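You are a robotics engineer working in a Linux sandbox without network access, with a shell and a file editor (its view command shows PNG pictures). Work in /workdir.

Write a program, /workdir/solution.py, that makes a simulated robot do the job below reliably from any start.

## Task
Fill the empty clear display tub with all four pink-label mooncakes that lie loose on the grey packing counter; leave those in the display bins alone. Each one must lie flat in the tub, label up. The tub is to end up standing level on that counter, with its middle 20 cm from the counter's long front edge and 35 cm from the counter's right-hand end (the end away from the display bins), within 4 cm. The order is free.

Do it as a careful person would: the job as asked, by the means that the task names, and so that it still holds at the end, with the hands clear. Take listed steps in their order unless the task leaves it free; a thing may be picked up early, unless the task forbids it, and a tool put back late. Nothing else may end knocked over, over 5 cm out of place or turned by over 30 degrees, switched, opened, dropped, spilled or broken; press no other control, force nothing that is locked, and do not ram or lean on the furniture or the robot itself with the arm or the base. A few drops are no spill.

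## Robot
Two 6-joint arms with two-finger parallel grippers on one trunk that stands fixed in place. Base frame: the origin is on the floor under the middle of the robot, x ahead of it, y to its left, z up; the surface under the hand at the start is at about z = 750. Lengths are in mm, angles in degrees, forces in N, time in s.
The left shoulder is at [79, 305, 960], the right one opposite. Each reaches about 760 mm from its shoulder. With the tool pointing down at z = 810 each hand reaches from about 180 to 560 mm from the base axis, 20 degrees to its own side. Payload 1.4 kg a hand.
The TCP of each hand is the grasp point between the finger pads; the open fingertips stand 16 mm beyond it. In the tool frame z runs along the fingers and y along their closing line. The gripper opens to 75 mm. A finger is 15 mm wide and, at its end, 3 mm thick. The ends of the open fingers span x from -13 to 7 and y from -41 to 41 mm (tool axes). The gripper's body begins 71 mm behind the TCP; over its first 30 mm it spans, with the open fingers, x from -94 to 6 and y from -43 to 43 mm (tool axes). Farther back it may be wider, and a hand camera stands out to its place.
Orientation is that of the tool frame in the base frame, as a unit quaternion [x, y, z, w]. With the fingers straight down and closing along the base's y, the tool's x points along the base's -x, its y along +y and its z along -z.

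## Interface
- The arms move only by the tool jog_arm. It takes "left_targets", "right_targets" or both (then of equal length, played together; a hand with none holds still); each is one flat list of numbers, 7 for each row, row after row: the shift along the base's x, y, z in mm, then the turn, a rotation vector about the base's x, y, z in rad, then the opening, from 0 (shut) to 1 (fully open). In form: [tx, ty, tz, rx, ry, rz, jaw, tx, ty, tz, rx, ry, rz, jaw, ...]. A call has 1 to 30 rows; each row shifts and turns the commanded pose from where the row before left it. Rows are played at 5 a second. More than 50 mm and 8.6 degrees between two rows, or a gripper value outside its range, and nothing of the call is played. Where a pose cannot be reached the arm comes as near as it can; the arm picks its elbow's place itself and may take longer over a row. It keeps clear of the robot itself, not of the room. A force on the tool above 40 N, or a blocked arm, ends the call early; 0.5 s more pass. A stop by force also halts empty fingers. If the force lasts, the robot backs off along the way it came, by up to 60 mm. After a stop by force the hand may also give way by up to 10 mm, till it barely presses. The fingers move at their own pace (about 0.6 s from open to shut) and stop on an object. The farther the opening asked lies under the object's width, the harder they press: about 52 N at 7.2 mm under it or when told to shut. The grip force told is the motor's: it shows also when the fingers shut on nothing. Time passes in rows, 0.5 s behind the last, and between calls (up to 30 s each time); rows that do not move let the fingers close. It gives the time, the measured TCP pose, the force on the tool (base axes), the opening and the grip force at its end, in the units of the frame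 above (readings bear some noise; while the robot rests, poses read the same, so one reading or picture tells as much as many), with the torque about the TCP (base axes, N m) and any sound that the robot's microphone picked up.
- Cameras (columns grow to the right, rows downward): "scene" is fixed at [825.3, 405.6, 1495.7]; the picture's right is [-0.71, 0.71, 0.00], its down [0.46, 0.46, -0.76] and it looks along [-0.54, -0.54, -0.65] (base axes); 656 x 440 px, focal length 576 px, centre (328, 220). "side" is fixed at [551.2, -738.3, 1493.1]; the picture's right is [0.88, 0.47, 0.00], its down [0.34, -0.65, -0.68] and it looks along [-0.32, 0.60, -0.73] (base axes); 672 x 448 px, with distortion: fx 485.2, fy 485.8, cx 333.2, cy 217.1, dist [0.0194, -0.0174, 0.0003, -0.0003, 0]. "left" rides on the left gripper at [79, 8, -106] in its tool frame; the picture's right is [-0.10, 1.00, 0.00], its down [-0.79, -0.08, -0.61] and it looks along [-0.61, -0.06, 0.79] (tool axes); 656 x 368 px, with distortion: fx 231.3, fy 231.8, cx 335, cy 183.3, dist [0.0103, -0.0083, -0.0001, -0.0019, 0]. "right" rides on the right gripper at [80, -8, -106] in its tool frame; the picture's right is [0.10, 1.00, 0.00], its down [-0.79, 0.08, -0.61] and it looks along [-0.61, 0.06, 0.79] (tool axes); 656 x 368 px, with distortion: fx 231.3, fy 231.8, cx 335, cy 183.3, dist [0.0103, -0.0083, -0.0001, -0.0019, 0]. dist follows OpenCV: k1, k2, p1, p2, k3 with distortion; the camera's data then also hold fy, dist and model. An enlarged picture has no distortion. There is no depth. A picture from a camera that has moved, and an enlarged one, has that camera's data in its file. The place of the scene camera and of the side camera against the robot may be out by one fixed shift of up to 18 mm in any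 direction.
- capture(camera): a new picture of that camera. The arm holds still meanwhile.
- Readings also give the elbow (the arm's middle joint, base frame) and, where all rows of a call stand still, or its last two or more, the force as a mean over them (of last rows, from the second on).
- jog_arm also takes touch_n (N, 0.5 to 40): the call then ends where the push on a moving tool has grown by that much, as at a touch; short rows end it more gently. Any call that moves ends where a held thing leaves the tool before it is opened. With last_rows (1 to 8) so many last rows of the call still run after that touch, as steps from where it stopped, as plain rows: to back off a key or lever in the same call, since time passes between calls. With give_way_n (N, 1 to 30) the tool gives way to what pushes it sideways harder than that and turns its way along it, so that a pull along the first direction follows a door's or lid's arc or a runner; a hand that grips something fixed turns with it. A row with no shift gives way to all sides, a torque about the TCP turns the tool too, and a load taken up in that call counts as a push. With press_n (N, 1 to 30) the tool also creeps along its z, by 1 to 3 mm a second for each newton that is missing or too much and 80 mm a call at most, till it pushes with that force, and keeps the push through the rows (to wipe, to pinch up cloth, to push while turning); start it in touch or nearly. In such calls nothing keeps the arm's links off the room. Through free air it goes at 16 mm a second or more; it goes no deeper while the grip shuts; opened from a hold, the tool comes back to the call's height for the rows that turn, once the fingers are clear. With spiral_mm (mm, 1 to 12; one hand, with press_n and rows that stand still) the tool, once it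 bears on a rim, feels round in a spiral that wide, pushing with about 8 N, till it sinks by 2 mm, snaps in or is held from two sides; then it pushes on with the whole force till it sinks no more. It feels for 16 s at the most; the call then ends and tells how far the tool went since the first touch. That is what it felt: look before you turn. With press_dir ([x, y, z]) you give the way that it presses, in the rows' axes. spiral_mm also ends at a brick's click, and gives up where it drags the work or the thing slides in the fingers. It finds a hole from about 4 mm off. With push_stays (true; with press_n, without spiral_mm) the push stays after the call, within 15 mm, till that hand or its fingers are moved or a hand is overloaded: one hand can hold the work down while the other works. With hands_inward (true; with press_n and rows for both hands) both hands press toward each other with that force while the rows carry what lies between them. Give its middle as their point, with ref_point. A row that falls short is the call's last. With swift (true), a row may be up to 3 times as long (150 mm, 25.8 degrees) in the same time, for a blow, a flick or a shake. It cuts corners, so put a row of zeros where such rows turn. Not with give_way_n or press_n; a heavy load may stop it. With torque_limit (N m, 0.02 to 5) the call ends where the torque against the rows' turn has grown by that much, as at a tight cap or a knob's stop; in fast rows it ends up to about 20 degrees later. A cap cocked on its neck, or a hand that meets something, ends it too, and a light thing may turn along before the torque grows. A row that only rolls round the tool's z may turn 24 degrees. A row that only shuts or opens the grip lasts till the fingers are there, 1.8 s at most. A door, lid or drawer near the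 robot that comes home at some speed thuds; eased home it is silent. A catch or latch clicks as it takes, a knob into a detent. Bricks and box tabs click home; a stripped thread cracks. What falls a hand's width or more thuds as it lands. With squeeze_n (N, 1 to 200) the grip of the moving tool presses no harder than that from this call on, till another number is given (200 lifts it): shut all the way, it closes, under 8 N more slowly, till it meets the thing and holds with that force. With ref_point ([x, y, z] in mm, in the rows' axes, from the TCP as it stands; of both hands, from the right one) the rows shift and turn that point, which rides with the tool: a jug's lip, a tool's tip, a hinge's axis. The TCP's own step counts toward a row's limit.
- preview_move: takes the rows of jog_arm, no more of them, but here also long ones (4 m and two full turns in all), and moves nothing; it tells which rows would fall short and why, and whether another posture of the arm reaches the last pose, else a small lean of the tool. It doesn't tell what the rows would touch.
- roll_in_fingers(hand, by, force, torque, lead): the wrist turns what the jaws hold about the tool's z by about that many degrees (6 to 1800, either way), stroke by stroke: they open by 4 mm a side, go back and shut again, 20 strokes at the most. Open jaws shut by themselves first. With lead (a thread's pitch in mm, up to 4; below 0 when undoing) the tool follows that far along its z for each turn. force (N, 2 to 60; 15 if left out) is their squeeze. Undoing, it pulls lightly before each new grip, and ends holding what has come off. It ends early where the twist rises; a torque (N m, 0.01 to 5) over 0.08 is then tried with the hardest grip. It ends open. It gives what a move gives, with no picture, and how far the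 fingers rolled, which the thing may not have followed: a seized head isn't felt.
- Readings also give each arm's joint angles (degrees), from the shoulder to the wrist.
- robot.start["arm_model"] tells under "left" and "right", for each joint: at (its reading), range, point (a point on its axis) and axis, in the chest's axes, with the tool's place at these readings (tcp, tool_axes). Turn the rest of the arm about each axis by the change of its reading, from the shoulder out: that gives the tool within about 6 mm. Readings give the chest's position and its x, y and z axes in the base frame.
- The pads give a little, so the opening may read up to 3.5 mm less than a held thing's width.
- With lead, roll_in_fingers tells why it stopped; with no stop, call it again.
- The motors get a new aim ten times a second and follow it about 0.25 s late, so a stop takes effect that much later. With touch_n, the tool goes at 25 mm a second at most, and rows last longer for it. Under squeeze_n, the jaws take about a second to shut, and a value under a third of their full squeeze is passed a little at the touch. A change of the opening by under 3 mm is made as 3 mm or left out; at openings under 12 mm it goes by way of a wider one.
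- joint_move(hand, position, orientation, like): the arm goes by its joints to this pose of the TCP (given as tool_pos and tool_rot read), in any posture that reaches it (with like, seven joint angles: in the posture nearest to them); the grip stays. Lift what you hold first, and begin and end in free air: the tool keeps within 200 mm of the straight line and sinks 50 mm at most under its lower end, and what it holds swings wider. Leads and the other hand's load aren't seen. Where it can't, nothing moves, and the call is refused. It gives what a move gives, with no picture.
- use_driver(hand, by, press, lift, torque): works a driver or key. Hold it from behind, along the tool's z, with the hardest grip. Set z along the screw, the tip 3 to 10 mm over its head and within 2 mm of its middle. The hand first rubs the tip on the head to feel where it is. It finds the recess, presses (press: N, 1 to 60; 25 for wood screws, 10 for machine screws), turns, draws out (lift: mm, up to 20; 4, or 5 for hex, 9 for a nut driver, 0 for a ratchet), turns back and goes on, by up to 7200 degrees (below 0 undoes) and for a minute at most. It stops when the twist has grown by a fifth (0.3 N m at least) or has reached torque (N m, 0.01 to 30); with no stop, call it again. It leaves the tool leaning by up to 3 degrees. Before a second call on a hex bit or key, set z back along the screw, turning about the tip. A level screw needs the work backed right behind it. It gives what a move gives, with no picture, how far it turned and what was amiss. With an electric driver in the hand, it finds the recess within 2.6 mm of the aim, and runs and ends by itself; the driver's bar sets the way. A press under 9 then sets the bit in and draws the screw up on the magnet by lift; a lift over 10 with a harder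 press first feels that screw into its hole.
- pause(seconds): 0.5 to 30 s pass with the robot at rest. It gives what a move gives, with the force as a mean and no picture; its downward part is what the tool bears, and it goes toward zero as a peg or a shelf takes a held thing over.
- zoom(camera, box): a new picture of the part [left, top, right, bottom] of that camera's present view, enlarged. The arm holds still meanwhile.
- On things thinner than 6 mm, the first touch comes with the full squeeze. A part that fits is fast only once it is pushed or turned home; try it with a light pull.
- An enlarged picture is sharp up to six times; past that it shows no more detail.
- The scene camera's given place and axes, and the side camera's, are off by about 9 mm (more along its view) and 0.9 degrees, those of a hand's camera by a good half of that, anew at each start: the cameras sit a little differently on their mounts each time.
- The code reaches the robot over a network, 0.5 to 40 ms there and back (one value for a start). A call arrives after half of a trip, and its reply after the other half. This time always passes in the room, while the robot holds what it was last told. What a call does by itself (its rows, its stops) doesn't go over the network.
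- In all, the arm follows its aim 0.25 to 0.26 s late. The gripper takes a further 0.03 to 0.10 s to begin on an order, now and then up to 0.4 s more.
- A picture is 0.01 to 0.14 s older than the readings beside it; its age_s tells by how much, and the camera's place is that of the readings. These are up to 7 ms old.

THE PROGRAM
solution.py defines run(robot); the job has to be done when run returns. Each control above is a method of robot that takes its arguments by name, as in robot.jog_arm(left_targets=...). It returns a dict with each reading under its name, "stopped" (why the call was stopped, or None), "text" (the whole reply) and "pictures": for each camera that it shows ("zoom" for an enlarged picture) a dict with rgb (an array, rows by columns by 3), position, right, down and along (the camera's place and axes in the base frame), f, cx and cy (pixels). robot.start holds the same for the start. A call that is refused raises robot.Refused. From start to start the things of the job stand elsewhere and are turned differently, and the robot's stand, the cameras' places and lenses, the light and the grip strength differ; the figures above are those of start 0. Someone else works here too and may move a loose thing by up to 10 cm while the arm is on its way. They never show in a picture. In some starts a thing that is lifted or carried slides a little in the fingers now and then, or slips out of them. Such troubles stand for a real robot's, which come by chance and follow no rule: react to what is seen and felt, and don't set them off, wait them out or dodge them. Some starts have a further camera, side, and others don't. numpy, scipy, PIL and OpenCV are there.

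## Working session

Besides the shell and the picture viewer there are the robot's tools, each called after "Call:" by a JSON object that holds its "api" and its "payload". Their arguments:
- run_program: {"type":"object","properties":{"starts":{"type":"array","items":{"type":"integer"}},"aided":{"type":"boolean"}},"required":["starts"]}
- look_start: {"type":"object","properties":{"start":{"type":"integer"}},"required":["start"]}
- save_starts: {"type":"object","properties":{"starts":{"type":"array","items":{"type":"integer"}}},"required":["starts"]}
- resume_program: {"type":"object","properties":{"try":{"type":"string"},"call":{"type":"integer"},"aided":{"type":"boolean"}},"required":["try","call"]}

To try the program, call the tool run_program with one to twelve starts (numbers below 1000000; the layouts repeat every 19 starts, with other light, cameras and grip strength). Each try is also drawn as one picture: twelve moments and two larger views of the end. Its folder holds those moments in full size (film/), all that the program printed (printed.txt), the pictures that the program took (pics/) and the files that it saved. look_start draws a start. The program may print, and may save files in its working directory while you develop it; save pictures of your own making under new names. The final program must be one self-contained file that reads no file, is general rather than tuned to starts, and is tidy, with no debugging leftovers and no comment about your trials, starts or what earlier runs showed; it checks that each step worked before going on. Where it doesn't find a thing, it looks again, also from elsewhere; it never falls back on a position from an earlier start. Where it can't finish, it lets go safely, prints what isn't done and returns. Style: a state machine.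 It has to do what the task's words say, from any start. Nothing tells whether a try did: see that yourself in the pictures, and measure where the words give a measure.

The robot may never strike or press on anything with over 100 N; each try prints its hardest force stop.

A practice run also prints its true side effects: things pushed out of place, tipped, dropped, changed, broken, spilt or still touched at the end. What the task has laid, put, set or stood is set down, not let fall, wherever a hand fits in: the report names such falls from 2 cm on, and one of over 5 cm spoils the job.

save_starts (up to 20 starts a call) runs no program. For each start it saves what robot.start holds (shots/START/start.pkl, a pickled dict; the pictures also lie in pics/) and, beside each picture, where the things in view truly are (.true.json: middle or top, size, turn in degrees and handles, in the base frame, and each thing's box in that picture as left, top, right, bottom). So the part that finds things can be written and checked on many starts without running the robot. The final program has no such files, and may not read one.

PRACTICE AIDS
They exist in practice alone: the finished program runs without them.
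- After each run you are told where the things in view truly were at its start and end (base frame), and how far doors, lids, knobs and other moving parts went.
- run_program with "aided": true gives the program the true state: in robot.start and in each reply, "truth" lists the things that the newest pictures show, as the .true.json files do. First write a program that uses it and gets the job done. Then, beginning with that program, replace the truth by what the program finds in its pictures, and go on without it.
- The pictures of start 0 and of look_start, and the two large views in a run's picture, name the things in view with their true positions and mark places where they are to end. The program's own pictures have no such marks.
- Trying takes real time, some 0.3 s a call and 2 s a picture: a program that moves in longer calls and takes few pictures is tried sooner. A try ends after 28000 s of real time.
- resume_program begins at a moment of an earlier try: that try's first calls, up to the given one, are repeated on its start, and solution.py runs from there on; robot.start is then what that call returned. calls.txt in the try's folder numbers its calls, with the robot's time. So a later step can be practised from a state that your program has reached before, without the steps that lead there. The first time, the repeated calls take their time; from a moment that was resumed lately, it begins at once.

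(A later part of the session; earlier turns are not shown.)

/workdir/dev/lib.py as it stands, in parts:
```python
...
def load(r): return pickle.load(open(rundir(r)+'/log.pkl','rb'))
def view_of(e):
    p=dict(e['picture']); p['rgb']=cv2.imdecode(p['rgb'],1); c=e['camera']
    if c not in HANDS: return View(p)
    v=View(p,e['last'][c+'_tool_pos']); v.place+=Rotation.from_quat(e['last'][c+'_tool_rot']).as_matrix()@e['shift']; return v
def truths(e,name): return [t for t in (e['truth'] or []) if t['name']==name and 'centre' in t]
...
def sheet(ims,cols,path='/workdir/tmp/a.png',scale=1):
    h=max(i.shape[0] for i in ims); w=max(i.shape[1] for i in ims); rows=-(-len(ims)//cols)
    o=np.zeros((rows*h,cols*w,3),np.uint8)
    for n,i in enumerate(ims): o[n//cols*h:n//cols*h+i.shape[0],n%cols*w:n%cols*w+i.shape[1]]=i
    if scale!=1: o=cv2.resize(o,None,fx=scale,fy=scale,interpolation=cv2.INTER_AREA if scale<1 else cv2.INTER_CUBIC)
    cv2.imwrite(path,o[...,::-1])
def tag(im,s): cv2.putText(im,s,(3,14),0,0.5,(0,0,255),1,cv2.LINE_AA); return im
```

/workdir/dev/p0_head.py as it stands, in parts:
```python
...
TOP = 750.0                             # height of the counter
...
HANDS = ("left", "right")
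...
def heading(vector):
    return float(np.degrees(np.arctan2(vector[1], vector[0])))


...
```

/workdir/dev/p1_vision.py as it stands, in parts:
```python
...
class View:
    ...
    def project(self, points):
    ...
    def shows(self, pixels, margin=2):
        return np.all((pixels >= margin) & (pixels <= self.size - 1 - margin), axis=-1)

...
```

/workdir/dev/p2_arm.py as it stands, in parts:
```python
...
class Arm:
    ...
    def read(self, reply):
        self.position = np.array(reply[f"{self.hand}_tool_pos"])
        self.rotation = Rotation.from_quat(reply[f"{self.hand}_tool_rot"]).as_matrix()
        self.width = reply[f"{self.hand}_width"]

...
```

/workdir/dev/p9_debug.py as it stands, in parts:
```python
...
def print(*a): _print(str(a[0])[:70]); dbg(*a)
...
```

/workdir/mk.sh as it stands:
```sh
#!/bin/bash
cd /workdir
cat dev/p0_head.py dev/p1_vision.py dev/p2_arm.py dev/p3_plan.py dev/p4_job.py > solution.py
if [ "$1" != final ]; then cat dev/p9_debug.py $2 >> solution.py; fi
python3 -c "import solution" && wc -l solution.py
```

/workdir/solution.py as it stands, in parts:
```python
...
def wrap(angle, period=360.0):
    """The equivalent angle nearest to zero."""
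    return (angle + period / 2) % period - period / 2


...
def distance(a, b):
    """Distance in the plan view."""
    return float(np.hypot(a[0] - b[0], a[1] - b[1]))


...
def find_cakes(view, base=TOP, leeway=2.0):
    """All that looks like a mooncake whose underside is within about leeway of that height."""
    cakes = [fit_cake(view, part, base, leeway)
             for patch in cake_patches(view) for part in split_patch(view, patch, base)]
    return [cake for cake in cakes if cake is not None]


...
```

View /workdir/runs/021_start216/film.png

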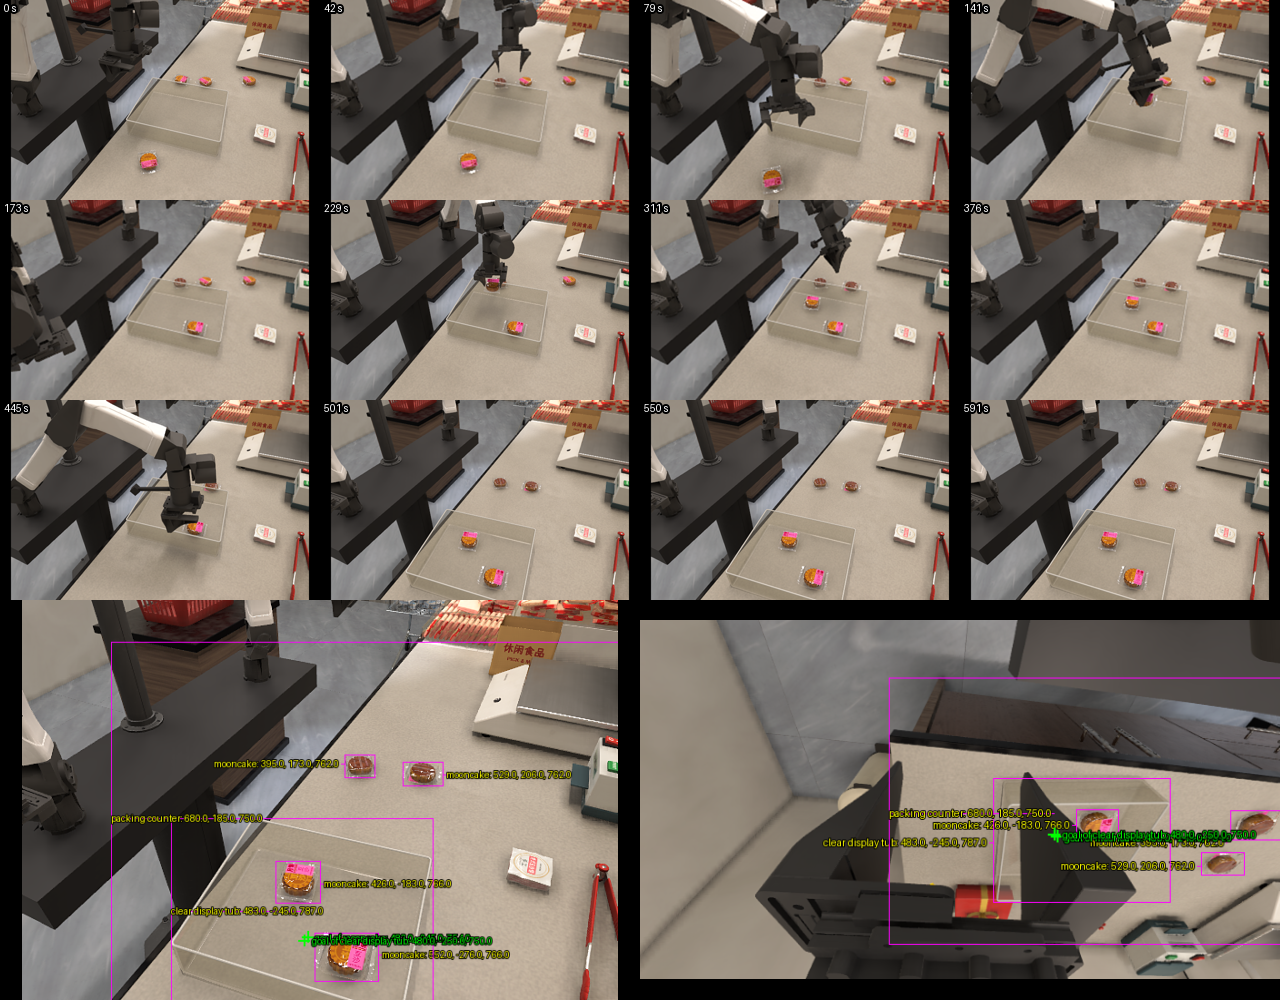

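```bash
cd /workdir && cat > dev/v_flip.py <<'EOF'
exec(open('/workdir/dev/lib.py').read())
def normal(t):
    if 'corners' in t:
        k=np.array(t['corners']); e=[k[1]-k[0]+k[2]-k[3],k[2]-k[1]+k[3]-k[0]]; e.sort(key=np.linalg.norm); return heading(e[1])
    return t['yaw']
ims=[]
for r in sys.argv[1:]:
    last=None
    for e in load(r):
        if e['kind']!='cap' or e['state'] not in('inspect','reach','grip'): continue
        v=None
        for t in truths(e,'mooncake'):
            if t.get('tilt',0)>30 or t['centre'][2]>770:
                v=v or view_of(e); p=v.project(np.array(t['centre'],float))
                key=(tuple(t['centre']),e['state'],e['camera'])
                if not v.shows(p,20) or key in [i[0] for i in ims]: continue
                im=cv2.getRectSubPix(v.rgb,(130,110),tuple(map(float,p))); im=cv2.resize(im,None,fx=1.6,fy=1.6,interpolation=cv2.INTER_CUBIC)
                ims.append((key,tag(im,f"{r} {e['n']} t{t.get('tilt')}")))
print(len(ims)); sheet([i[1] for i in ims][::max(1,len(ims)//30)][:30],6)
EOF
python3 - <<'EOF'
exec(open('/workdir/dev/lib.py').read())
for r in ('21:216','21:212','21:217'):
    e=[e for e in load(r) if e['kind']=='cap' and e['camera']=='side'][-1]
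    for t in truths(e,'mooncake'): print(t)
EOF
```

```text
{'name': 'mooncake', 'centre': [395.0, 173.0, 762.0], 'corners': [[440.0, 152.0, 763.0], [399.0, 223.0, 764.0], [349.0, 194.0, 763.0], [391.0, 123.0, 763.0]], 'top_z': 774.0}
{'name': 'mooncake', 'centre': [426.0, -183.0, 766.0], 'corners': [[464.0, -215.0, 768.0], [443.0, -136.0, 768.0], [387.0, -151.0, 767.0], [410.0, -230.0, 768.0]], 'top_z': 778.0}
{'name': 'mooncake', 'centre': [552.0, -276.0, 766.0], 'corners': [[597.0, -297.0, 766.0], [587.0, -240.0, 769.0], [507.0, -255.0, 768.0], [516.0, -310.0, 768.0]], 'top_z': 778.0}
{'name': 'mooncake', 'centre': [529.0, 206.0, 762.0], 'corners': [[573.0, 182.0, 765.0], [566.0, 239.0, 763.0], [485.0, 231.0, 763.0], [493.0, 176.0, 759.0]], 'top_z': 774.0}
{'name': 'mooncake', 'centre': [364.0, -212.0, 766.0], 'corners': [[407.0, -190.0, 771.0], [327.0, -177.0, 769.0], [319.0, -234.0, 768.0], [400.0, -246.0, 767.0]], 'top_z': 778.0}
{'name': 'mooncake', 'centre': [432.0, -305.0, 766.0], 'corners': [[478.0, -285.0, 765.0], [399.0, -269.0, 762.0], [386.0, -323.0, 763.0], [466.0, -342.0, 768.0]], 'top_z': 778.0}
{'name': 'mooncake', 'centre': [360.0, -373.0, 766.0], 'corners': [[409.0, -385.0, 769.0], [389.0, -331.0, 770.0], [312.0, -361.0, 768.0], [331.0, -413.0, 768.0]], 'top_z': 778.0}
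{'name': 'mooncake', 'centre': [486.0, 267.0, 762.0], 'corners': [[536.0, 268.0, 763.0], [468.0, 314.0, 763.0], [436.0, 267.0, 762.0], [503.0, 223.0, 761.0]], 'top_z': 774.0}
{'name': 'mooncake', 'centre': [405.0, -283.0, 769.0], 'corners': [[453.0, -272.0, 779.0], [412.0, -232.0, 768.0], [357.0, -292.0, 766.0], [397.0, -333.0, 769.0]], 'top_z': 785.0}
{'name': 'mooncake', 'centre': [464.0, -328.0, 767.0], 'corners': [[498.0, -365.0, 765.0], [486.0, -286.0, 771.0], [431.0, -291.0, 764.0], [441.0, -372.0, 768.0]], 'top_z': 779.0}
{'name': 'mooncake', 'centre': [386.0, 172.0, 762.0], 'corners': [[432.0, 150.0, 765.0], [423.0, 207.0, 763.0], [342.0, 194.0, 764.0], [350.0, 139.0, 761.0]], 'top_z': 774.0}
{'name': 'mooncake', 'centre': [386.0, -161.0, 782.0], 'corners': [[428.0, -169.0, 759.0], [424.0, -141.0, 807.0], [345.0, -154.0, 805.0], [348.0, -181.0, 757.0]], 'top_z': 814.0}
```

```bash
cd /workdir && cat > dev/v_flip.py <<'EOF'
exec(open('/workdir/dev/lib.py').read())
def true_yaw(t):
    if 'corners' in t:
        k=np.array(t['corners']); e=[k[1]-k[0]+k[2]-k[3],k[2]-k[1]+k[3]-k[0]]; e.sort(key=np.linalg.norm); return heading(e[1])
    return t['yaw']
def odd_samples(runs, states=('inspect','reach','grip'), hands=True):
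    out=[]; keys=set()
    for r in runs:
        for e in load(r):
            if e['kind']!='cap' or e['state'] not in states or (e['camera'] in HANDS)!=hands: continue
            v=None
            for t in truths(e,'mooncake'):
                key=(tuple(np.rint(np.array(t['centre'])/12)),e['state'],e['camera'])
                if key in keys: continue
                v=v or view_of(e); c=np.array(t['centre'],float); p=v.project(c)
                if not v.shows(p,20): continue
                s=v.focal[0]/np.linalg.norm(c-v.place); w=int(38*s); x,y=np.rint(p).astype(int)
                box=(slice(max(y-w,0),y+w),slice(max(x-w,0),x+w))
                if v.pink[box].sum()/s/s>180 and c[2]<773 or v.robot[box].mean()>0.3: continue
                keys.add(key); out.append((r,e,v,t))
    return out
if __name__=='__main__':
    ims=[]
    for r,e,v,t in odd_samples(sys.argv[1:]):
        p=v.project(np.array(t['centre'],float))
        im=cv2.getRectSubPix(v.rgb,(130,110),tuple(map(float,p))); im=cv2.resize(im,None,fx=1.6,fy=1.6,interpolation=cv2.INTER_CUBIC)
        ims.append(tag(im,f"{r} {e['n']} z{t['centre'][2]:.0f}"))
    print(len(ims)); sheet(ims[::max(1,len(ims)//30)][:30],6)
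EOF
python3 dev/v_flip.py 21:212 21:215 21:216 21:217
```

```text
100
```

View /workdir/tmp/a.png

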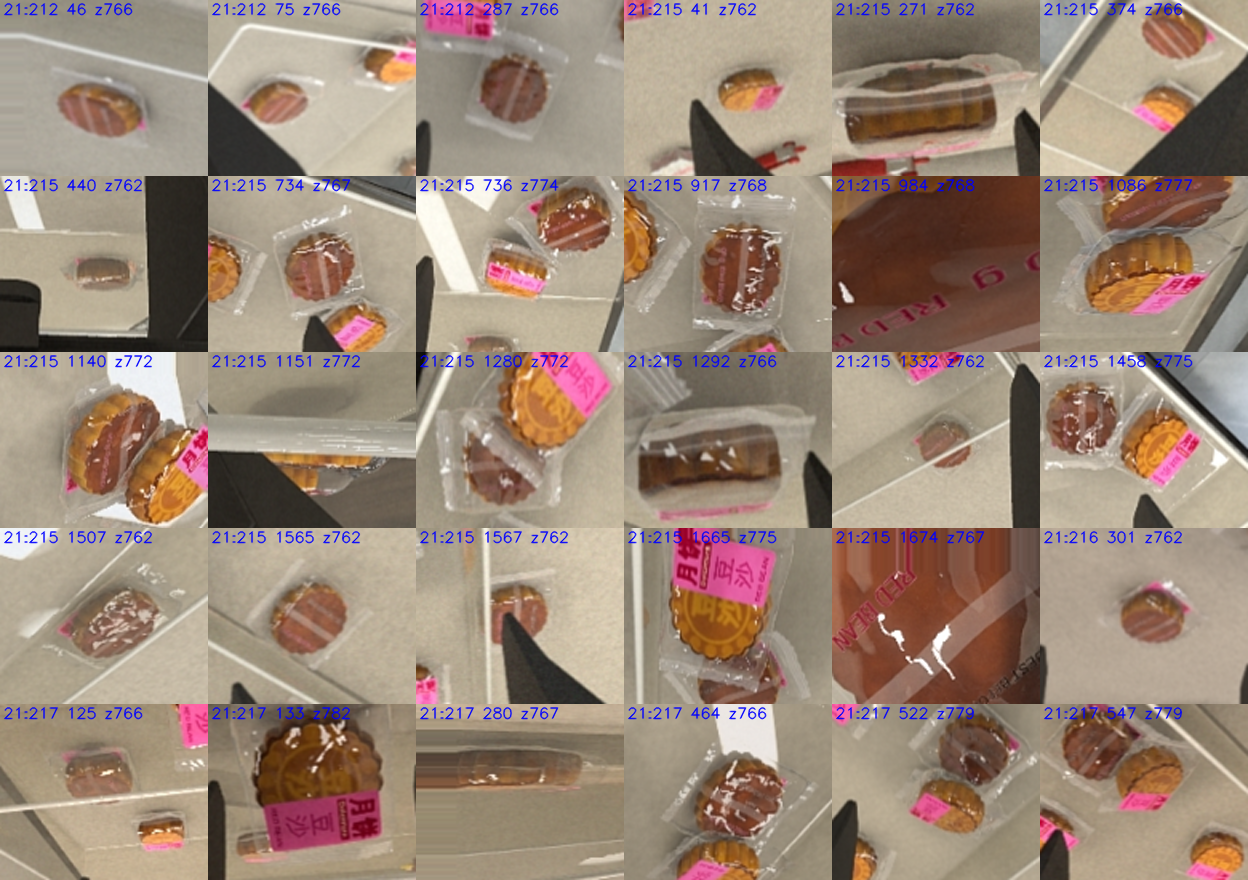

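```bash
cd /workdir && python3 - <<'EOF'
exec(open('/workdir/dev/lib.py').read())
rows=[]
for d in sorted(glob.glob('/workdir/runs/0[12]*/log.pkl')):
    r=int(d.split('/')[-2][:3])
    if r not in (13,17,18,20): continue
    L=pickle.load(open(d,'rb')); w0=None; rel=[]
    for e in L:
        if e['kind']=='jog':
            h=e['hand']; w=e['reply'][h+'_width']
            if e['state']=='grip' and w<70: w0=w; ws=[]; rel=[]; hand=h
            elif w0 and e['state'] in('carry','aim','set_down'):
                if w<70: ws.append(w)
                else:
                    rows.append((d.split('/')[-2],e['n'],w0,min(ws)-w0,max(ws)-w0,rel)); w0=None
        elif w0 and e['state']=='aim' and hand+'_tool_pos' in e['last']:
            p=np.array(e['last'][hand+'_tool_pos']); R=Rotation.from_quat(e['last'][hand+'_tool_rot']).as_matrix()
            c=[np.array(t['centre']) for t in truths(e,'mooncake') if t['centre'][2]>800]
            if c: rel.append(((c[0]-p)@R).round())
print(len(rows), 'width change pct', np.percentile([r[3] for r in rows],[0,2,10,50]))
for r in rows:
    if r[3]<-1.0: print(r)
R=np.array([r[5][-1] for r in rows if r[5]]); print(R.mean(0),R.std(0),R.min(0),R.max(0))
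EOF
```

```text
144 width change pct [-14.3  -4.5  -3.4   0. ]
('013_start11', 166, 55.2, -3.3000000000000043, 0.0, [array([-1.,  9., 21.]), array([-1.,  9., 21.]), array([ 1.,  7., 20.])])
('013_start12', 45, 54.9, -4.5, 0.0, [array([ 1.,  0., 14.]), array([ 1.,  0., 14.]), array([ 0., -0., 14.])])
('013_start9', 171, 64.5, -14.299999999999997, -10.799999999999997, [array([ 5., -6., 18.]), array([ 5., -6., 18.]), array([ 6., -6., 19.])])
('017_start12', 194, 57.6, -3.3999999999999986, 0.0, [array([-4., -2.,  7.]), array([-4., -2.,  7.]), array([-4., -3.,  6.])])
('018_start115', 172, 54.9, -3.5, 0.0, [array([ 3., -2.,  8.]), array([ 3., -2.,  8.]), array([ 5., -3.,  6.])])
('018_start116', 46, 56.9, -3.1000000000000014, 0.0, [array([-8., -3.,  5.]), array([-8., -3.,  5.]), array([-9., -3.,  5.])])
('018_start118', 119, 56.0, -3.1000000000000014, 0.0, [array([-8., -6.,  8.]), array([-8., -6.,  8.]), array([-8., -9.,  9.])])
('018_start118', 199, 56.6, -3.3999999999999986, 0.0, [array([-1.,  0.,  9.]), array([-1.,  0.,  8.]), array([-0.,  0.,  9.])])
('018_start122', 103, 56.5, -3.299999999999997, -3.299999999999997, [array([-4., -5.,  7.]), array([-4., -5.,  7.]), array([-4., -5.,  7.])])
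('018_start15', 103, 54.8, -4.599999999999994, 0.0, [array([ 5., -0., 13.]), array([ 5., -0., 13.]), array([ 6.,  0., 12.])])
('018_start17', 44, 56.6, -3.3000000000000043, 0.0, [array([-3., -1.,  9.]), array([-3., -1.,  9.]), array([-3., -1.,  8.])])
('018_start17', 174, 56.2, -3.3000000000000043, 0.0, [array([9., 1., 9.]), array([9., 0., 9.]), array([10.,  1.,  9.])])
('018_start18', 178, 56.7, -3.6000000000000014, -3.3000000000000043, [array([-4.,  8., 15.]), array([-3.,  8., 14.]), array([-5., 10., 16.])])
('018_start4', 204, 56.4, -3.3999999999999986, 0.0, [array([ -5., -10.,  -0.]), array([ -5., -10.,  -0.]), array([ -3., -10.,  -0.])])
('020_start200', 114, 58.0, -3.700000000000003, -3.5, [array([-2.,  0.,  7.]), array([-2.,  0.,  7.]), array([-2.,  1.,  7.])])
('020_start200', 217, 56.8, -3.3999999999999986, 0.0, [array([-0., -1., 10.]), array([-0., -1., 10.]), array([ 1., -2.,  8.])])
('020_start201', 161, 56.6, -7.600000000000001, -7.300000000000004, [array([ 5.,  8., 22.]), array([ 5.,  8., 22.]), array([ 4.,  6., 20.])])
('020_start202', 194, 56.4, -4.299999999999997, 0.0, [array([-4., -2.,  7.]), array([-4., -2.,  8.]), array([-4., -2.,  7.])])
('020_start205', 134, 55.0, -3.5, -3.3999999999999986, [array([ 7.,  1., 13.]), array([ 7.,  1., 13.]), array([ 7.,  1., 14.])])
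('020_start206', 82, 56.5, -3.299999999999997, 0.0, [array([-5., 11., 10.]), array([-5., 11., 10.]), array([-6., 12., 10.])])
('020_start207', 163, 54.9, -3.5, 0.0, [array([ 8., -1., 13.]), array([ 8., -1., 13.]), array([10.,  0., 13.])])
('020_start209', 91, 56.6, -3.3000000000000043, -3.3000000000000043, [array([-14.,  -9.,   7.]), array([-14.,  -9.,   7.]), array([-14., -11.,   7.])])
('020_start210', 165, 54.9, -3.3999999999999986, -3.3999999999999986, [array([-2.,  7., 19.]), array([-2.,  7., 19.]), array([-1.,  6., 20.])])
('020_start211', 125, 56.7, -3.3000000000000043, 0.0, [array([-3., -1., 11.]), array([-3., -1., 11.]), array([-3., -2., 11.])])
[-0.5  1.1 10.4] [6.3 6.7 4.6] [-14. -19.  -6.] [20. 16. 22.]
```

```bash
cd /workdir && ./mk.sh dev && mkdir -p bak/dev_ctx5 && cp dev/p*.py bak/dev_ctx5/
```

```text
1633 solution.py
```

Call:
{"api": "run_program", "payload": {"starts": [1003,2017,3331,4448,5560,6672,7789,8891,9907,12345]}}

```text
start 1003: the program ran to its end; ended at 276 s after 199 calls; force stops 0; side effects: none; picture: runs/022_start1003/film.png
truly, at the start (base frame, mm): mooncake middle [370.0, 193.0, 762.0], turned -75.0 degrees; clear display tub top [387.0, -207.0, 754.0], turned 87.0 degrees; mooncake middle [431.0, 50.0, 762.0], turned 130.0 degrees; mooncake middle [381.0, -443.0, 762.0], turned 175.0 degrees; mooncake middle [580.0, 158.0, 762.0], turned -173.0 degrees; clear display tub middle [387.0, -207.0, 787.0], turned 87.0 degrees; packing counter top [630.0, 135.0, 750.0], turned -90.0 degrees
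truly, at the end (base frame, mm): mooncake middle [509.0, -247.0, 766.0]; clear display tub top [431.0, -298.0, 754.0], turned 89.0 degrees; mooncake middle [486.0, -349.0, 766.0]; mooncake middle [366.0, -344.0, 766.0]; mooncake middle [392.0, -207.0, 766.0]; clear display tub middle [431.0, -298.0, 787.0], turned 89.0 degrees; packing counter top [630.0, 135.0, 750.0], turned -90.0 degrees; shop scale tare button middle [577.0, 465.0, 814.0], slid to -0.0 (shut 0.0, open 2.0)
truly, parts that move: shop scale tare button slides from 0 (shut) to 2 (open) mm: -0 at the start, -0 to -0 on the way, -0 at the end; green print button slides from 0 (shut) to 3 (open) mm: -0 at the start, -0 to -0 on the way, -0 at the end; printer power switch turns from -10 (shut) to 10 (open) degrees: 10 at the start, 10 to 10 on the way, 10 at the end; printer cover turns from 0 (shut) to 105 (open) degrees: -0 at the start, -0 to -0 on the way, -0 at the end; left counter cupboard door turns from 0 (shut) to 108 (open) degrees: 0 at the start, 0 to 0 on the way, 0 at the end; right counter cupboard door turns from 0 (shut) to 108 (open) degrees: 0 at the start, 0 to 0 on the way, 0 at the end
Done: the four cakes lie in the tub, and it stands at its place.

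start 2017: the program ran to its end; ended at 278 s after 194 calls; force stops 0; side effects: none; picture: runs/022_start2017/film.png
truly, at the start (base frame, mm): mooncake middle [283.0, 387.0, 762.0], turned 149.0 degrees; clear display tub top [458.0, 2.0, 754.0], turned 83.0 degrees; mooncake middle [391.0, 270.0, 762.0], turned -173.0 degrees; mooncake middle [281.0, -327.0, 762.0], turned -76.0 degrees; mooncake middle [571.0, 277.0, 762.0], turned -155.0 degrees; clear display tub middle [458.0, 2.0, 787.0], turned 83.0 degrees; packing counter top [630.0, 135.0, 750.0], turned -90.0 degrees
truly, at the end (base frame, mm): mooncake middle [379.0, -251.0, 766.0]; clear display tub top [437.0, -311.0, 754.0], turned 83.0 degrees; mooncake middle [370.0, -344.0, 766.0]; mooncake middle [491.0, -370.0, 766.0]; mooncake middle [496.0, -266.0, 766.0]; clear display tub middle [437.0, -311.0, 787.0], turned 83.0 degrees; packing counter top [630.0, 135.0, 750.0], turned -90.0 degrees; shop scale tare button middle [577.0, 465.0, 814.0], slid to -0.0 (shut 0.0, open 2.0)
truly, parts that move: shop scale tare button slides from 0 (shut) to 2 (open) mm: -0 at the start, -0 to -0 on the way, -0 at the end; printer power switch turns from -10 (shut) to 10 (open) degrees: 10 at the start, 10 to 10 on the way, 10 at the end; green print button slides from 0 (shut) to 3 (open) mm: -0 at the start, -0 to -0 on the way, -0 at the end; left counter cupboard door turns from 0 (shut) to 108 (open) degrees: 0 at the start, 0 to 0 on the way, 0 at the end; second counter drawer slides from 0 (shut) to 475 (open) mm: 0 at the start, 0 to 0 on the way, 0 at the end; printer cover turns from 0 (shut) to 105 (open) degrees: -0 at the start, -0 to -0 on the way, -0 at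 the end
Done: the four cakes lie in the tub, and it stands at its place.

start 3331: the program ran to its end; ended at 378 s after 249 calls; force stops 0; side effects: none; picture: runs/022_start3331/film.png
truly, at the start (base frame, mm): mooncake middle [368.0, 17.0, 762.0], turned 176.0 degrees; clear display tub top [439.0, -181.0, 754.0], turned -1.0 degrees; mooncake middle [491.0, 139.0, 762.0], turned -54.0 degrees; mooncake middle [410.0, -489.0, 762.0], turned 12.0 degrees; mooncake middle [684.0, 83.0, 762.0], turned 38.0 degrees; clear display tub middle [439.0, -181.0, 787.0], turned -1.0 degrees; packing counter top [680.0, 135.0, 750.0], turned -90.0 degrees
truly, at the end (base frame, mm): mooncake middle [524.0, -359.0, 766.0]; clear display tub top [478.0, -291.0, 754.0], turned 0.0 degrees; mooncake middle [431.0, -233.0, 766.0]; mooncake middle [526.0, -231.0, 766.0]; mooncake middle [431.0, -352.0, 766.0]; clear display tub middle [478.0, -291.0, 787.0], turned 0.0 degrees; packing counter top [680.0, 135.0, 750.0], turned -90.0 degrees
truly, parts that move: shop scale tare button slides from 0 (shut) to 2 (open) mm: -0 at the start, -0 to -0 on the way, -0 at the end; right counter cupboard door turns from 0 (shut) to 108 (open) degrees: 0 at the start, 0 to 0 on the way, 0 at the end; left counter cupboard door turns from 0 (shut) to 108 (open) degrees: 0 at the start, 0 to 0 on the way, 0 at the end; green print button slides from 0 (shut) to 3 (open) mm: -0 at the start, -0 to -0 on the way, -0 at the end; printer power switch turns from -10 (shut) to 10 (open) degrees: 10 at the start, 10 to 10 on the way, 10 at the end; printer cover turns from 0 (shut) to 105 (open) degrees: -0 at the start, -0 to -0 on the way, -0 at the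 end
Done: the four cakes lie in the tub, and it stands at its place.

start 4448: the program ran to its end; ended at 278 s after 199 calls; force stops 0; side effects: none; picture: runs/022_start4448/film.png
truly, at the start (base frame, mm): mooncake middle [363.0, 265.0, 762.0], turned -104.0 degrees; clear display tub top [371.0, -94.0, 754.0], turned -88.0 degrees; mooncake middle [475.0, 192.0, 762.0], turned 15.0 degrees; mooncake middle [407.0, -417.0, 762.0], turned -177.0 degrees; mooncake middle [736.0, 137.0, 762.0], turned -45.0 degrees; clear display tub middle [371.0, -94.0, 787.0], turned -88.0 degrees; packing counter top [630.0, 185.0, 750.0], turned -90.0 degrees; shop scale tare button middle [577.0, 515.0, 814.0], slid to -0.0 (shut 0.0, open 2.0)
truly, at the end (base frame, mm): mooncake middle [358.0, -194.0, 766.0]; clear display tub top [425.0, -244.0, 754.0], turned -87.0 degrees; mooncake middle [478.0, -188.0, 766.0]; mooncake middle [365.0, -294.0, 766.0]; mooncake middle [497.0, -293.0, 766.0]; clear display tub middle [425.0, -244.0, 787.0], turned -87.0 degrees; packing counter top [630.0, 185.0, 750.0], turned -90.0 degrees
truly, parts that move: shop scale tare button slides from 0 (shut) to 2 (open) mm: -0 at the start, -0 to -0 on the way, -0 at the end; right counter cupboard door turns from 0 (shut) to 108 (open) degrees: 0 at the start, 0 to 0 on the way, 0 at the end; left counter cupboard door turns from 0 (shut) to 108 (open) degrees: 0 at the start, 0 to 0 on the way, 0 at the end; green print button slides from 0 (shut) to 3 (open) mm: -0 at the start, -0 to -0 on the way, -0 at the end; printer power switch turns from -10 (shut) to 10 (open) degrees: 10 at the start, 10 to 10 on the way, 10 at the end; printer cover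 turns from 0 (shut) to 105 (open) degrees: -0 at the start, -0 to -0 on the way, -0 at the end
Done: the four cakes lie in the tub, and it stands at its place.

start 5560: the program ran to its end; ended at 311 s after 221 calls; force stops 0; side effects: none; picture: runs/022_start5560/film.png
truly, at the start (base frame, mm): mooncake middle [313.0, 162.0, 762.0], turned 58.0 degrees; clear display tub top [376.0, -188.0, 754.0], turned -88.0 degrees; mooncake middle [483.0, 34.0, 762.0], turned -88.0 degrees; mooncake middle [421.0, -409.0, 762.0], turned 0.0 degrees; mooncake middle [636.0, 181.0, 762.0], turned 161.0 degrees; clear display tub middle [376.0, -188.0, 787.0], turned -88.0 degrees; packing counter top [630.0, 135.0, 750.0], turned -90.0 degrees
truly, at the end (base frame, mm): mooncake middle [492.0, -357.0, 766.0]; clear display tub top [435.0, -309.0, 754.0], turned -88.0 degrees; mooncake middle [394.0, -250.0, 766.0]; mooncake middle [370.0, -361.0, 766.0]; mooncake middle [499.0, -254.0, 766.0]; clear display tub middle [435.0, -309.0, 787.0], turned -88.0 degrees; packing counter top [630.0, 135.0, 750.0], turned -90.0 degrees; shop scale tare button middle [577.0, 465.0, 814.0], slid to -0.0 (shut 0.0, open 2.0)
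truly, parts that move: shop scale tare button slides from 0 (shut) to 2 (open) mm: -0 at the start, -0 to -0 on the way, -0 at the end; left counter cupboard door turns from 0 (shut) to 108 (open) degrees: 0 at the start, 0 to 0 on the way, 0 at the end; right counter cupboard door turns from 0 (shut) to 108 (open) degrees: 0 at the start, 0 to 0 on the way, 0 at the end; green print button slides from 0 (shut) to 3 (open) mm: -0 at the start, -0 to -0 on the way, -0 at the end; printer power switch turns from -10 (shut) to 10 (open) degrees: 10 at the start, 10 to 10 on the way, 10 at the end; printer cover turns from 0 (shut) to 105 (open) degrees: -0 at the start, -0 to -0 on the way, -0 at the end
Done: the four cakes lie in the tub, and it stands at its place.

start 6672: the program ran to its end; ended at 335 s after 231 calls; force stops 0; side effects: none; picture: runs/022_start6672/film.png
truly, at the start (base frame, mm): mooncake middle [283.0, 387.0, 762.0], turned 149.0 degrees; clear display tub top [458.0, 2.0, 754.0], turned 83.0 degrees; mooncake middle [391.0, 270.0, 762.0], turned -173.0 degrees; mooncake middle [281.0, -327.0, 762.0], turned -76.0 degrees; mooncake middle [571.0, 277.0, 762.0], turned -155.0 degrees; clear display tub middle [458.0, 2.0, 787.0], turned 83.0 degrees; packing counter top [630.0, 135.0, 750.0], turned -90.0 degrees
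truly, at the end (base frame, mm): mooncake middle [378.0, -244.0, 766.0]; clear display tub top [433.0, -302.0, 754.0], turned 83.0 degrees; mooncake middle [364.0, -340.0, 766.0]; mooncake middle [478.0, -360.0, 766.0]; mooncake middle [495.0, -258.0, 766.0]; clear display tub middle [433.0, -302.0, 787.0], turned 83.0 degrees; packing counter top [630.0, 135.0, 750.0], turned -90.0 degrees; shop scale tare button middle [577.0, 465.0, 814.0], slid to -0.0 (shut 0.0, open 2.0)
truly, parts that move: shop scale tare button slides from 0 (shut) to 2 (open) mm: -0 at the start, -0 to -0 on the way, -0 at the end; printer power switch turns from -10 (shut) to 10 (open) degrees: 10 at the start, 10 to 10 on the way, 10 at the end; green print button slides from 0 (shut) to 3 (open) mm: -0 at the start, -0 to -0 on the way, -0 at the end; left counter cupboard door turns from 0 (shut) to 108 (open) degrees: 0 at the start, 0 to 0 on the way, 0 at the end; second counter drawer slides from 0 (shut) to 475 (open) mm: 0 at the start, 0 to 0 on the way, 0 at the end; printer cover turns from 0 (shut) to 105 (open) degrees: -0 at the start, -0 to -0 on the way, -0 at the end; top counter drawer slides from 0 (shut) to 475 (open) mm: 0 at the start, 0 to 0 on the way, 0 at the end
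reach: the cake does not show before the fingers
Done: the four cakes lie in the tub, and it stands at its place.

start 7789: the program ran to its end; ended at 310 s after 214 calls; force stops 0; side effects: none; picture: runs/022_start7789/film.png
truly, at the start (base frame, mm): mooncake middle [242.0, 206.0, 762.0], turned -14.0 degrees; clear display tub top [343.0, -71.0, 754.0], turned 87.0 degrees; mooncake middle [370.0, 274.0, 762.0], turned -94.0 degrees; mooncake middle [290.0, -319.0, 762.0], turned 155.0 degrees; mooncake middle [577.0, 259.0, 762.0], turned 145.0 degrees; clear display tub middle [343.0, -71.0, 787.0], turned 87.0 degrees; packing counter top [580.0, 135.0, 750.0], turned -90.0 degrees
truly, at the end (base frame, mm): mooncake middle [331.0, -250.0, 766.0]; clear display tub top [384.0, -301.0, 754.0], turned 86.0 degrees; mooncake middle [447.0, -256.0, 766.0]; mooncake middle [324.0, -349.0, 766.0]; mooncake middle [439.0, -351.0, 766.0]; clear display tub middle [384.0, -301.0, 787.0], turned 86.0 degrees; packing counter top [580.0, 135.0, 750.0], turned -90.0 degrees; shop scale tare button middle [527.0, 465.0, 814.0], slid to -0.0 (shut 0.0, open 2.0)
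truly, parts that move: shop scale tare button slides from 0 (shut) to 2 (open) mm: -0 at the start, -0 to -0 on the way, -0 at the end; printer power switch turns from -10 (shut) to 10 (open) degrees: 10 at the start, 10 to 10 on the way, 10 at the end; green print button slides from 0 (shut) to 3 (open) mm: -0 at the start, -0 to -0 on the way, -0 at the end; printer cover turns from 0 (shut) to 105 (open) degrees: -0 at the start, -0 to -0 on the way, -0 at the end; left counter cupboard door turns from 0 (shut) to 108 (open) degrees: 0 at the start, 0 to 0 on the way, 0 at the end
Done: the four cakes lie in the tub, and it stands at its place.

start 8891: the program ran to its end; ended at 301 s after 217 calls; force stops 0; side effects: none; picture: runs/022_start8891/film.png
truly, at the start (base frame, mm): mooncake middle [242.0, 206.0, 762.0], turned -14.0 degrees; clear display tub top [343.0, -71.0, 754.0], turned 87.0 degrees; mooncake middle [370.0, 274.0, 762.0], turned -94.0 degrees; mooncake middle [290.0, -319.0, 762.0], turned 155.0 degrees; mooncake middle [577.0, 259.0, 762.0], turned 145.0 degrees; clear display tub middle [343.0, -71.0, 787.0], turned 87.0 degrees; packing counter top [580.0, 135.0, 750.0], turned -90.0 degrees; red-label pastry middle [670.0, 38.0, 762.0], turned -90.0 degrees; shop scale tare button middle [527.0, 465.0, 814.0], slid to -0.0 (shut 0.0, open 2.0)
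truly, at the end (base frame, mm): mooncake middle [334.0, -244.0, 766.0]; clear display tub top [382.0, -300.0, 754.0], turned 86.0 degrees; mooncake middle [457.0, -243.0, 766.0]; mooncake middle [329.0, -349.0, 766.0]; mooncake middle [438.0, -348.0, 766.0]; clear display tub middle [382.0, -300.0, 787.0], turned 86.0 degrees; packing counter top [580.0, 135.0, 750.0], turned -90.0 degrees
truly, parts that move: shop scale tare button slides from 0 (shut) to 2 (open) mm: -0 at the start, -0 to -0 on the way, -0 at the end; printer power switch turns from -10 (shut) to 10 (open) degrees: 10 at the start, 10 to 10 on the way, 10 at the end; green print button slides from 0 (shut) to 3 (open) mm: -0 at the start, -0 to -0 on the way, -0 at the end; printer cover turns from 0 (shut) to 105 (open) degrees: -0 at the start, -0 to -0 on the way, -0 at the end; left counter cupboard door turns from 0 (shut) to 108 (open) degrees: 0 at the start, 0 to 0 on the way, 0 at the end
Done: the four cakes lie in the tub, and it stands at its place.

start 9907: the program ran to its end; ended at 302 s after 206 calls; force stops 0; side effects: none; picture: runs/022_start9907/film.png
truly, at the start (base frame, mm): mooncake middle [404.0, 267.0, 762.0], turned 69.0 degrees; clear display tub top [459.0, -53.0, 754.0], turned 8.0 degrees; mooncake middle [540.0, 187.0, 762.0], turned -68.0 degrees; mooncake middle [349.0, -399.0, 762.0], turned 118.0 degrees; mooncake middle [659.0, 255.0, 762.0], turned 115.0 degrees; clear display tub middle [459.0, -53.0, 787.0], turned 8.0 degrees; packing counter top [680.0, 185.0, 750.0], turned -90.0 degrees; shop scale tare button middle [627.0, 515.0, 814.0], slid to -0.0 (shut 0.0, open 2.0)
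truly, at the end (base frame, mm): mooncake middle [428.0, -205.0, 766.0]; clear display tub top [485.0, -260.0, 754.0], turned 8.0 degrees; mooncake middle [524.0, -197.0, 766.0]; mooncake middle [452.0, -328.0, 766.0]; mooncake middle [552.0, -316.0, 766.0]; clear display tub middle [485.0, -260.0, 787.0], turned 8.0 degrees; packing counter top [680.0, 185.0, 750.0], turned -90.0 degrees
truly, parts that move: shop scale tare button slides from 0 (shut) to 2 (open) mm: -0 at the start, -0 to -0 on the way, -0 at the end; right counter cupboard door turns from 0 (shut) to 108 (open) degrees: 0 at the start, 0 to 0 on the way, 0 at the end; left counter cupboard door turns from 0 (shut) to 108 (open) degrees: 0 at the start, 0 to 0 on the way, 0 at the end; green print button slides from 0 (shut) to 3 (open) mm: -0 at the start, -0 to -0 on the way, -0 at the end; printer power switch turns from -10 (shut) to 10 (open) degrees: 10 at the start, 10 to 10 on the way, 10 at the end; printer cover turns from 0 (shut) to 105 (open) degrees: -0 at the start, -0 to -0 on the way, -0 at the end
Done: the four cakes lie in the tub, and it stands at its place.

start 12345: the program ran to its end; ended at 311 s after 221 calls; force stops 0; side effects: none; picture: runs/022_start12345/film.png
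truly, at the start (base frame, mm): mooncake middle [346.0, 132.0, 762.0], turned -98.0 degrees; clear display tub top [450.0, -110.0, 754.0], turned -89.0 degrees; mooncake middle [468.0, 129.0, 762.0], turned -155.0 degrees; mooncake middle [282.0, -563.0, 762.0], turned -160.0 degrees; mooncake middle [651.0, 113.0, 762.0], turned -7.0 degrees; clear display tub middle [450.0, -110.0, 787.0], turned -89.0 degrees; packing counter top [630.0, 135.0, 750.0], turned -90.0 degrees; shop scale tare button middle [577.0, 465.0, 814.0], slid to -0.0 (shut 0.0, open 2.0)
truly, at the end (base frame, mm): mooncake middle [495.0, -342.0, 766.0]; clear display tub top [436.0, -297.0, 754.0], turned -89.0 degrees; mooncake middle [373.0, -246.0, 766.0]; mooncake middle [372.0, -345.0, 766.0]; mooncake middle [507.0, -242.0, 766.0]; clear display tub middle [436.0, -297.0, 787.0], turned -89.0 degrees; packing counter top [630.0, 135.0, 750.0], turned -90.0 degrees; shop scale tare button middle [577.0, 465.0, 814.0], slid to -0.0 (shut 0.0, open 2.0)
truly, parts that move: shop scale tare button slides from 0 (shut) to 2 (open) mm: -0 at the start, -0 to -0 on the way, -0 at the end; left counter cupboard door turns from 0 (shut) to 108 (open) degrees: 0 at the start, 0 to 0 on the way, 0 at the end; right counter cupboard door turns from 0 (shut) to 108 (open) degrees: 0 at the start, 0 to 0 on the way, 0 at the end; green print button slides from 0 (shut) to 3 (open) mm: -0 at the start, -0 to -0 on the way, -0 at the end; printer power switch turns from -10 (shut) to 10 (open) degrees: 10 at the start, 10 to 10 on the way, 10 at the end; printer cover turns from 0 (shut) to 105 (open) degrees: -0 at the start, -0 to -0 on the way, -0 at the end
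Done: the four cakes lie in the tub, and it stands at its place.
```

```bash
cd /workdir && ./mk.sh final && cp solution.py bak/solution_final_a.py && cat > dev/s_under.py <<'EOF'
import sys; _a=sys.argv; exec(open('/workdir/dev/v_flip.py').read().split("if __name__")[0])
runs=['21:212','21:215','21:216','21:217']
S=[s for s in odd_samples(runs,('inspect','reach','survey','search_cakes'))+odd_samples(runs,('survey',),False) if s[3]['centre'][2] in (762,766,767)]
out=[]
for r,e,v,t in S:
    c=np.array(t['centre'],float); p=v.project(c+[0,0,8]); s=v.focal[0]/np.linalg.norm(c-v.place)
    hue,sat,val=cv2.split(cv2.cvtColor(v.balanced,cv2.COLOR_RGB2HSV)); hue=wrap(hue)
    m=np.zeros(hue.shape,np.uint8); cv2.circle(m,tuple(np.rint(p).astype(int)),int(50*s),1,-1)
    m=(m>0)&(sat>0.25)&(val>0.15)&(hue<45)&(hue>-13)
    if m.sum()<30: continue
    got=[k for k in find_cakes(v,c[2]-12,3.0) if distance(k.xy,c)<40]
    out.append((r,e['n'],e['camera'],e['state'],t))
    print(r,e['n'],e['camera'][:2],e['state'][:4],'s%.1f'%s,'hue',np.percentile(hue[m],[10,50,90]).round(),'sat',(100*np.percentile(sat[m],[10,50,90])).round(),'val',(100*np.percentile(val[m],[10,50,90])).round(),['l%.2f m%.1f'%(k.label,k.misfit) for k in got])
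pickle.dump(out,open('/workdir/tmp/under.pkl','wb'))
EOF
python3 dev/s_under.py > tmp/under.txt; wc -l tmp/under.txt; awk 'NR%4==0' tmp/under.txt | head -40
```

```text
1555 solution.py
127 tmp/under.txt
21:212 46 le insp s0.4 hue [ 9. 16. 29.] sat [29. 40. 54.] val [66. 80. 92.] []
21:212 123 le surv s0.6 hue [ 3. 11. 14.] sat [29. 40. 47.] val [67. 73. 81.] []
21:212 287 ri insp s0.8 hue [ 7. 13. 22.] sat [28. 36. 51.] val [52. 63. 70.] []
21:215 67 ri sear s0.7 hue [ 6. 14. 26.] sat [32. 46. 60.] val [55. 72. 83.] []
21:215 218 le sear s0.5 hue [23. 30. 33.] sat [36. 56. 66.] val [ 66. 104. 122.] ['l1.15 m0.6']
21:215 300 le insp s0.6 hue [ 8. 14. 29.] sat [29. 42. 53.] val [59. 72. 82.] []
21:215 432 ri reac s0.5 hue [11. 22. 30.] sat [26. 29. 34.] val [63. 70. 75.] []
21:215 665 ri surv s0.7 hue [ 6. 14. 26.] sat [31. 48. 58.] val [52. 64. 77.] []
21:215 726 ri sear s0.7 hue [ 8. 14. 27.] sat [31. 42. 55.] val [59. 72. 82.] []
21:215 1031 ri reac s0.8 hue [ 8. 15. 28.] sat [32. 52. 63.] val [50. 63. 79.] ['l0.07 m2.4']
21:215 1274 le sear s0.6 hue [ 8. 14. 26.] sat [30. 40. 48.] val [64. 73. 81.] []
21:215 1334 ri reac s0.8 hue [11. 16. 28.] sat [26. 28. 33.] val [67. 77. 83.] []
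21:215 1448 ri sear s0.5 hue [12. 17. 28.] sat [26. 28. 32.] val [64. 71. 76.] []
21:215 1495 ri sear s0.5 hue [23. 30. 34.] sat [42. 61. 68.] val [ 64. 110. 125.] ['l1.11 m0.6']
21:215 1561 le sear s0.4 hue [28. 31. 33.] sat [38. 61. 69.] val [ 67. 103. 113.] []
21:215 1567 le reac s0.7 hue [ 4. 14. 30.] sat [29. 39. 47.] val [58. 75. 84.] []
21:216 36 ri surv s0.5 hue [ 5. 11. 25.] sat [29. 40. 56.] val [66. 80. 90.] []
21:216 248 le insp s0.7 hue [ 5. 14. 24.] sat [28. 36. 54.] val [54. 64. 71.] []
21:217 116 ri surv s0.6 hue [ 5. 12. 27.] sat [30. 40. 54.] val [53. 67. 78.] []
21:217 129 le reac s0.6 hue [21. 25. 28.] sat [27. 32. 36.] val [64. 70. 77.] []
21:217 236 le reac s1.3 hue [21. 27. 32.] sat [27. 48. 70.] val [ 38.  52. 103.] ['l0.88 m1.5']
21:217 772 ri surv s0.7 hue [ 7. 13. 27.] sat [30. 39. 53.] val [52. 65. 74.] []
21:217 810 le reac s0.7 hue [ 5. 14. 17.] sat [33. 49. 62.] val [62. 70. 82.] ['l0.43 m1.5']
21:217 1162 ri sear s0.6 hue [ 8. 14. 28.] sat [30. 44. 57.] val [66. 82. 93.] []
21:212 36 si surv s0.5 hue [ 7. 14. 29.] sat [31. 46. 62.] val [57. 71. 85.] []
21:212 259 si surv s0.5 hue [ 6. 14. 26.] sat [31. 47. 62.] val [56. 66. 81.] []
21:215 662 sc surv s0.5 hue [ 8. 15. 31.] sat [28. 39. 53.] val [64. 75. 87.] ['l0.19 m1.5']
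21:215 1263 si surv s0.5 hue [ 9. 18. 27.] sat [26. 29. 34.] val [61. 67. 73.] []
21:215 1658 sc surv s0.4 hue [ 9. 23. 32.] sat [28. 43. 70.] val [ 63.  78. 111.] []
21:216 197 sc surv s0.5 hue [ 7. 12. 26.] sat [26. 44. 61.] val [49. 62. 80.] []
21:217 770 si surv s0.4 hue [ 6. 14. 26.] sat [29. 44. 57.] val [64. 72. 86.] ['l0.44 m0.7']
```

```bash
cd /workdir && cat dev/t_vis.py | head -40; cat > dev/t_reg.py <<'EOF'
# regression of find_cakes on logged pictures: python3 dev/t_reg.py OUT RUN...
import sys,os
os.environ['OMP_NUM_THREADS']='1'; os.environ['OPENBLAS_NUM_THREADS']='1'
exec(open('/workdir/dev/v_flip.py').read().split("if __name__")[0])
cv2.setNumThreads(1)
from multiprocessing import Pool
def work(d):
    out=[]
    for e in pickle.load(open(d,'rb')):
        if e['kind']!='cap' or e['state'] not in('survey','inspect','reach','search_cakes') or not e.get('truth'): continue
        v=view_of(e)
        if v.on_hand and v.pivot[2]<860: continue
        T=truths(e,'mooncake')
        for k in find_cakes(v,TOP+1,3.0):
            t=min(T,key=lambda t:distance(t['centre'],k.xy),default=None)
            out.append(dict(run=d.split('/')[-2],n=e['n'],cam=e['camera'],state=e['state'],xy=k.xy,up=k.label_up,label=k.label,misfit=k.misfit,doubt=k.doubt,yaw=k.yaw,
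                            true=t and t['centre'],err=distance(t['centre'],k.xy) if t else 999,dyaw=wrap(k.yaw-true_yaw(t),180) if t else 0))
    return out
if __name__=='__main__':
    ds=[d for r in sys.argv[2:] for d in sorted(glob.glob(f'/workdir/runs/{int(r):03d}_*/log.pkl'))]
    with Pool() as p: R=sum(p.map(work,ds,1),[])
    pickle.dump(R,open(f'/workdir/tmp/{sys.argv[1]}.pkl','wb'))
    for nm,sel in(('fixed',lambda r:r['cam'] not in HANDS),('hand',lambda r:r['cam'] in HANDS)):
        for up in(True,False):
            S=[r for r in R if sel(r) and r['up']==up]; g=[r for r in S if r['err']<60]
            f=[r for r in S if r['err']>=60 and 170<r['xy'][0]<1000 and -720<r['xy'][1]<950]
            if S: print(nm,'up' if up else 'down',len(g),'false',len(f),'misfit',np.percentile([r['misfit'] for r in g]or[0],[50,90,99]).round(2).tolist(),'err',np.percentile([r['err'] for r in g]or[0],[50,90]),'yaw',np.percentile([abs(r['dyaw']) for r in g]or[0],[50,75,90,97]))
EOF
nproc; time python3 dev/t_reg.py base 18 20
```

```text
import sys,pickle,json,time
import numpy as np
src=''.join(open(f'dev/{f}.py').read() for f in('p0_head','p1_vision')); exec(src)
np.set_printoptions(precision=1,suppress=True,linewidth=200)
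E={c:[] for c in('scene','side','right','left')};SH={h:[] for h in HANDS};CO=[]
for s in map(int,sys.argv[1:]):
    d=pickle.load(open(f'shots/{s}/start.pkl','rb'))
    th=[t for c in d['pictures'] for t in json.load(open(f'shots/{s}/pics/000_{c}.true.json'))['things']]
    T=[Frame(np.array(t['centre'][:2]),t['yaw']) for t in th if t['name']=='clear display tub' and 'centre' in t][0]
    top=[np.array(t['top'][:2])-[400,785] for t in th if t['name']=='packing counter'][0]
    K={tuple(t['centre']):t['yaw'] for t in th if t['name']=='mooncake'}
    exp=None;o=f'{s}'
    for c in ('scene','side','right','left'):
        if c not in d['pictures']: continue
        v=View(d['pictures'][c],d[c+'_tool_pos'] if c in HANDS else None)
        if c in HANDS:
            R=Rotation.from_quat(d[c+'_tool_rot']).as_matrix()
            sh=camera_shift([v],np.array(d[c+'_tool_pos']),R,d[c+'_width'])
            if sh is None: o+=' NOTIP'
            else: SH[c].append(sh); v.place=v.place+R@sh
        r=find_tub(v,exp if c in HANDS else None)
        if r is None: print(s,c,'NONE'); continue
        if c=='scene': exp=r.tub
        dy=wrap(r.tub.yaw-T.yaw,180)
        F=Frame(r.tub.xy,T.yaw+dy)
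        ks=find_cakes(r.view);o+=f' |{c[:2]} n{len(ks)}'
        for k in ks:
            p=T.world(F.local(k.xy)); q=min(K,key=lambda q:distance(p,q))
            E[c].append([distance(p,q),abs(wrap(k.yaw-dy-K[q])),k.base-750,k.label,k.misfit,k.doubt])
            if distance(p,q)>25: o+=f' BAD{np.array(E[c][-1])}'
        co=find_counter(r.view,r.tub.xy)
        if co is None: o+=' -'
        else:
            e=T.world(F.local(co[0].xy))-top; a=co[0].yaw-dy
            if co[1]: o+=f' C{e}'; CO.append(e)
            else: o+=f' e{e[0]+np.tan(np.radians(a))*(e[1]+top[1]-T.xy[1]):.0f}'
    print(o)
for c in E: a=np.array(E[c]); print(c,len(a),np.median(a,0),np.percentile(a,90,0))
for h in SH: print(h,np.mean(SH[h],0),np.std(SH[h],0))
print(np.median(CO,0),np.std(CO,0))
2
fixed up 1036 false 0 misfit [0.5, 1.21, 2.25] err [16.1 37.6] yaw [ 2.   3.4  5.3 18.4]
fixed down 0 false 9 misfit [0.0, 0.0, 0.0] err [0. 0.] yaw [0. 0. 0. 0.]
hand up 1085 false 44 misfit [0.51, 1.05, 2.77] err [13.4 34.5] yaw [ 2.5  4.5  8.1 30. ]
hand down 23 false 27 misfit [0.81, 1.57, 1.83] err [15.8 35.2] yaw [46.  56.2 76.5 87.8]
real	0m23.919s
user	0m45.285s
sys	0m0.828s
```

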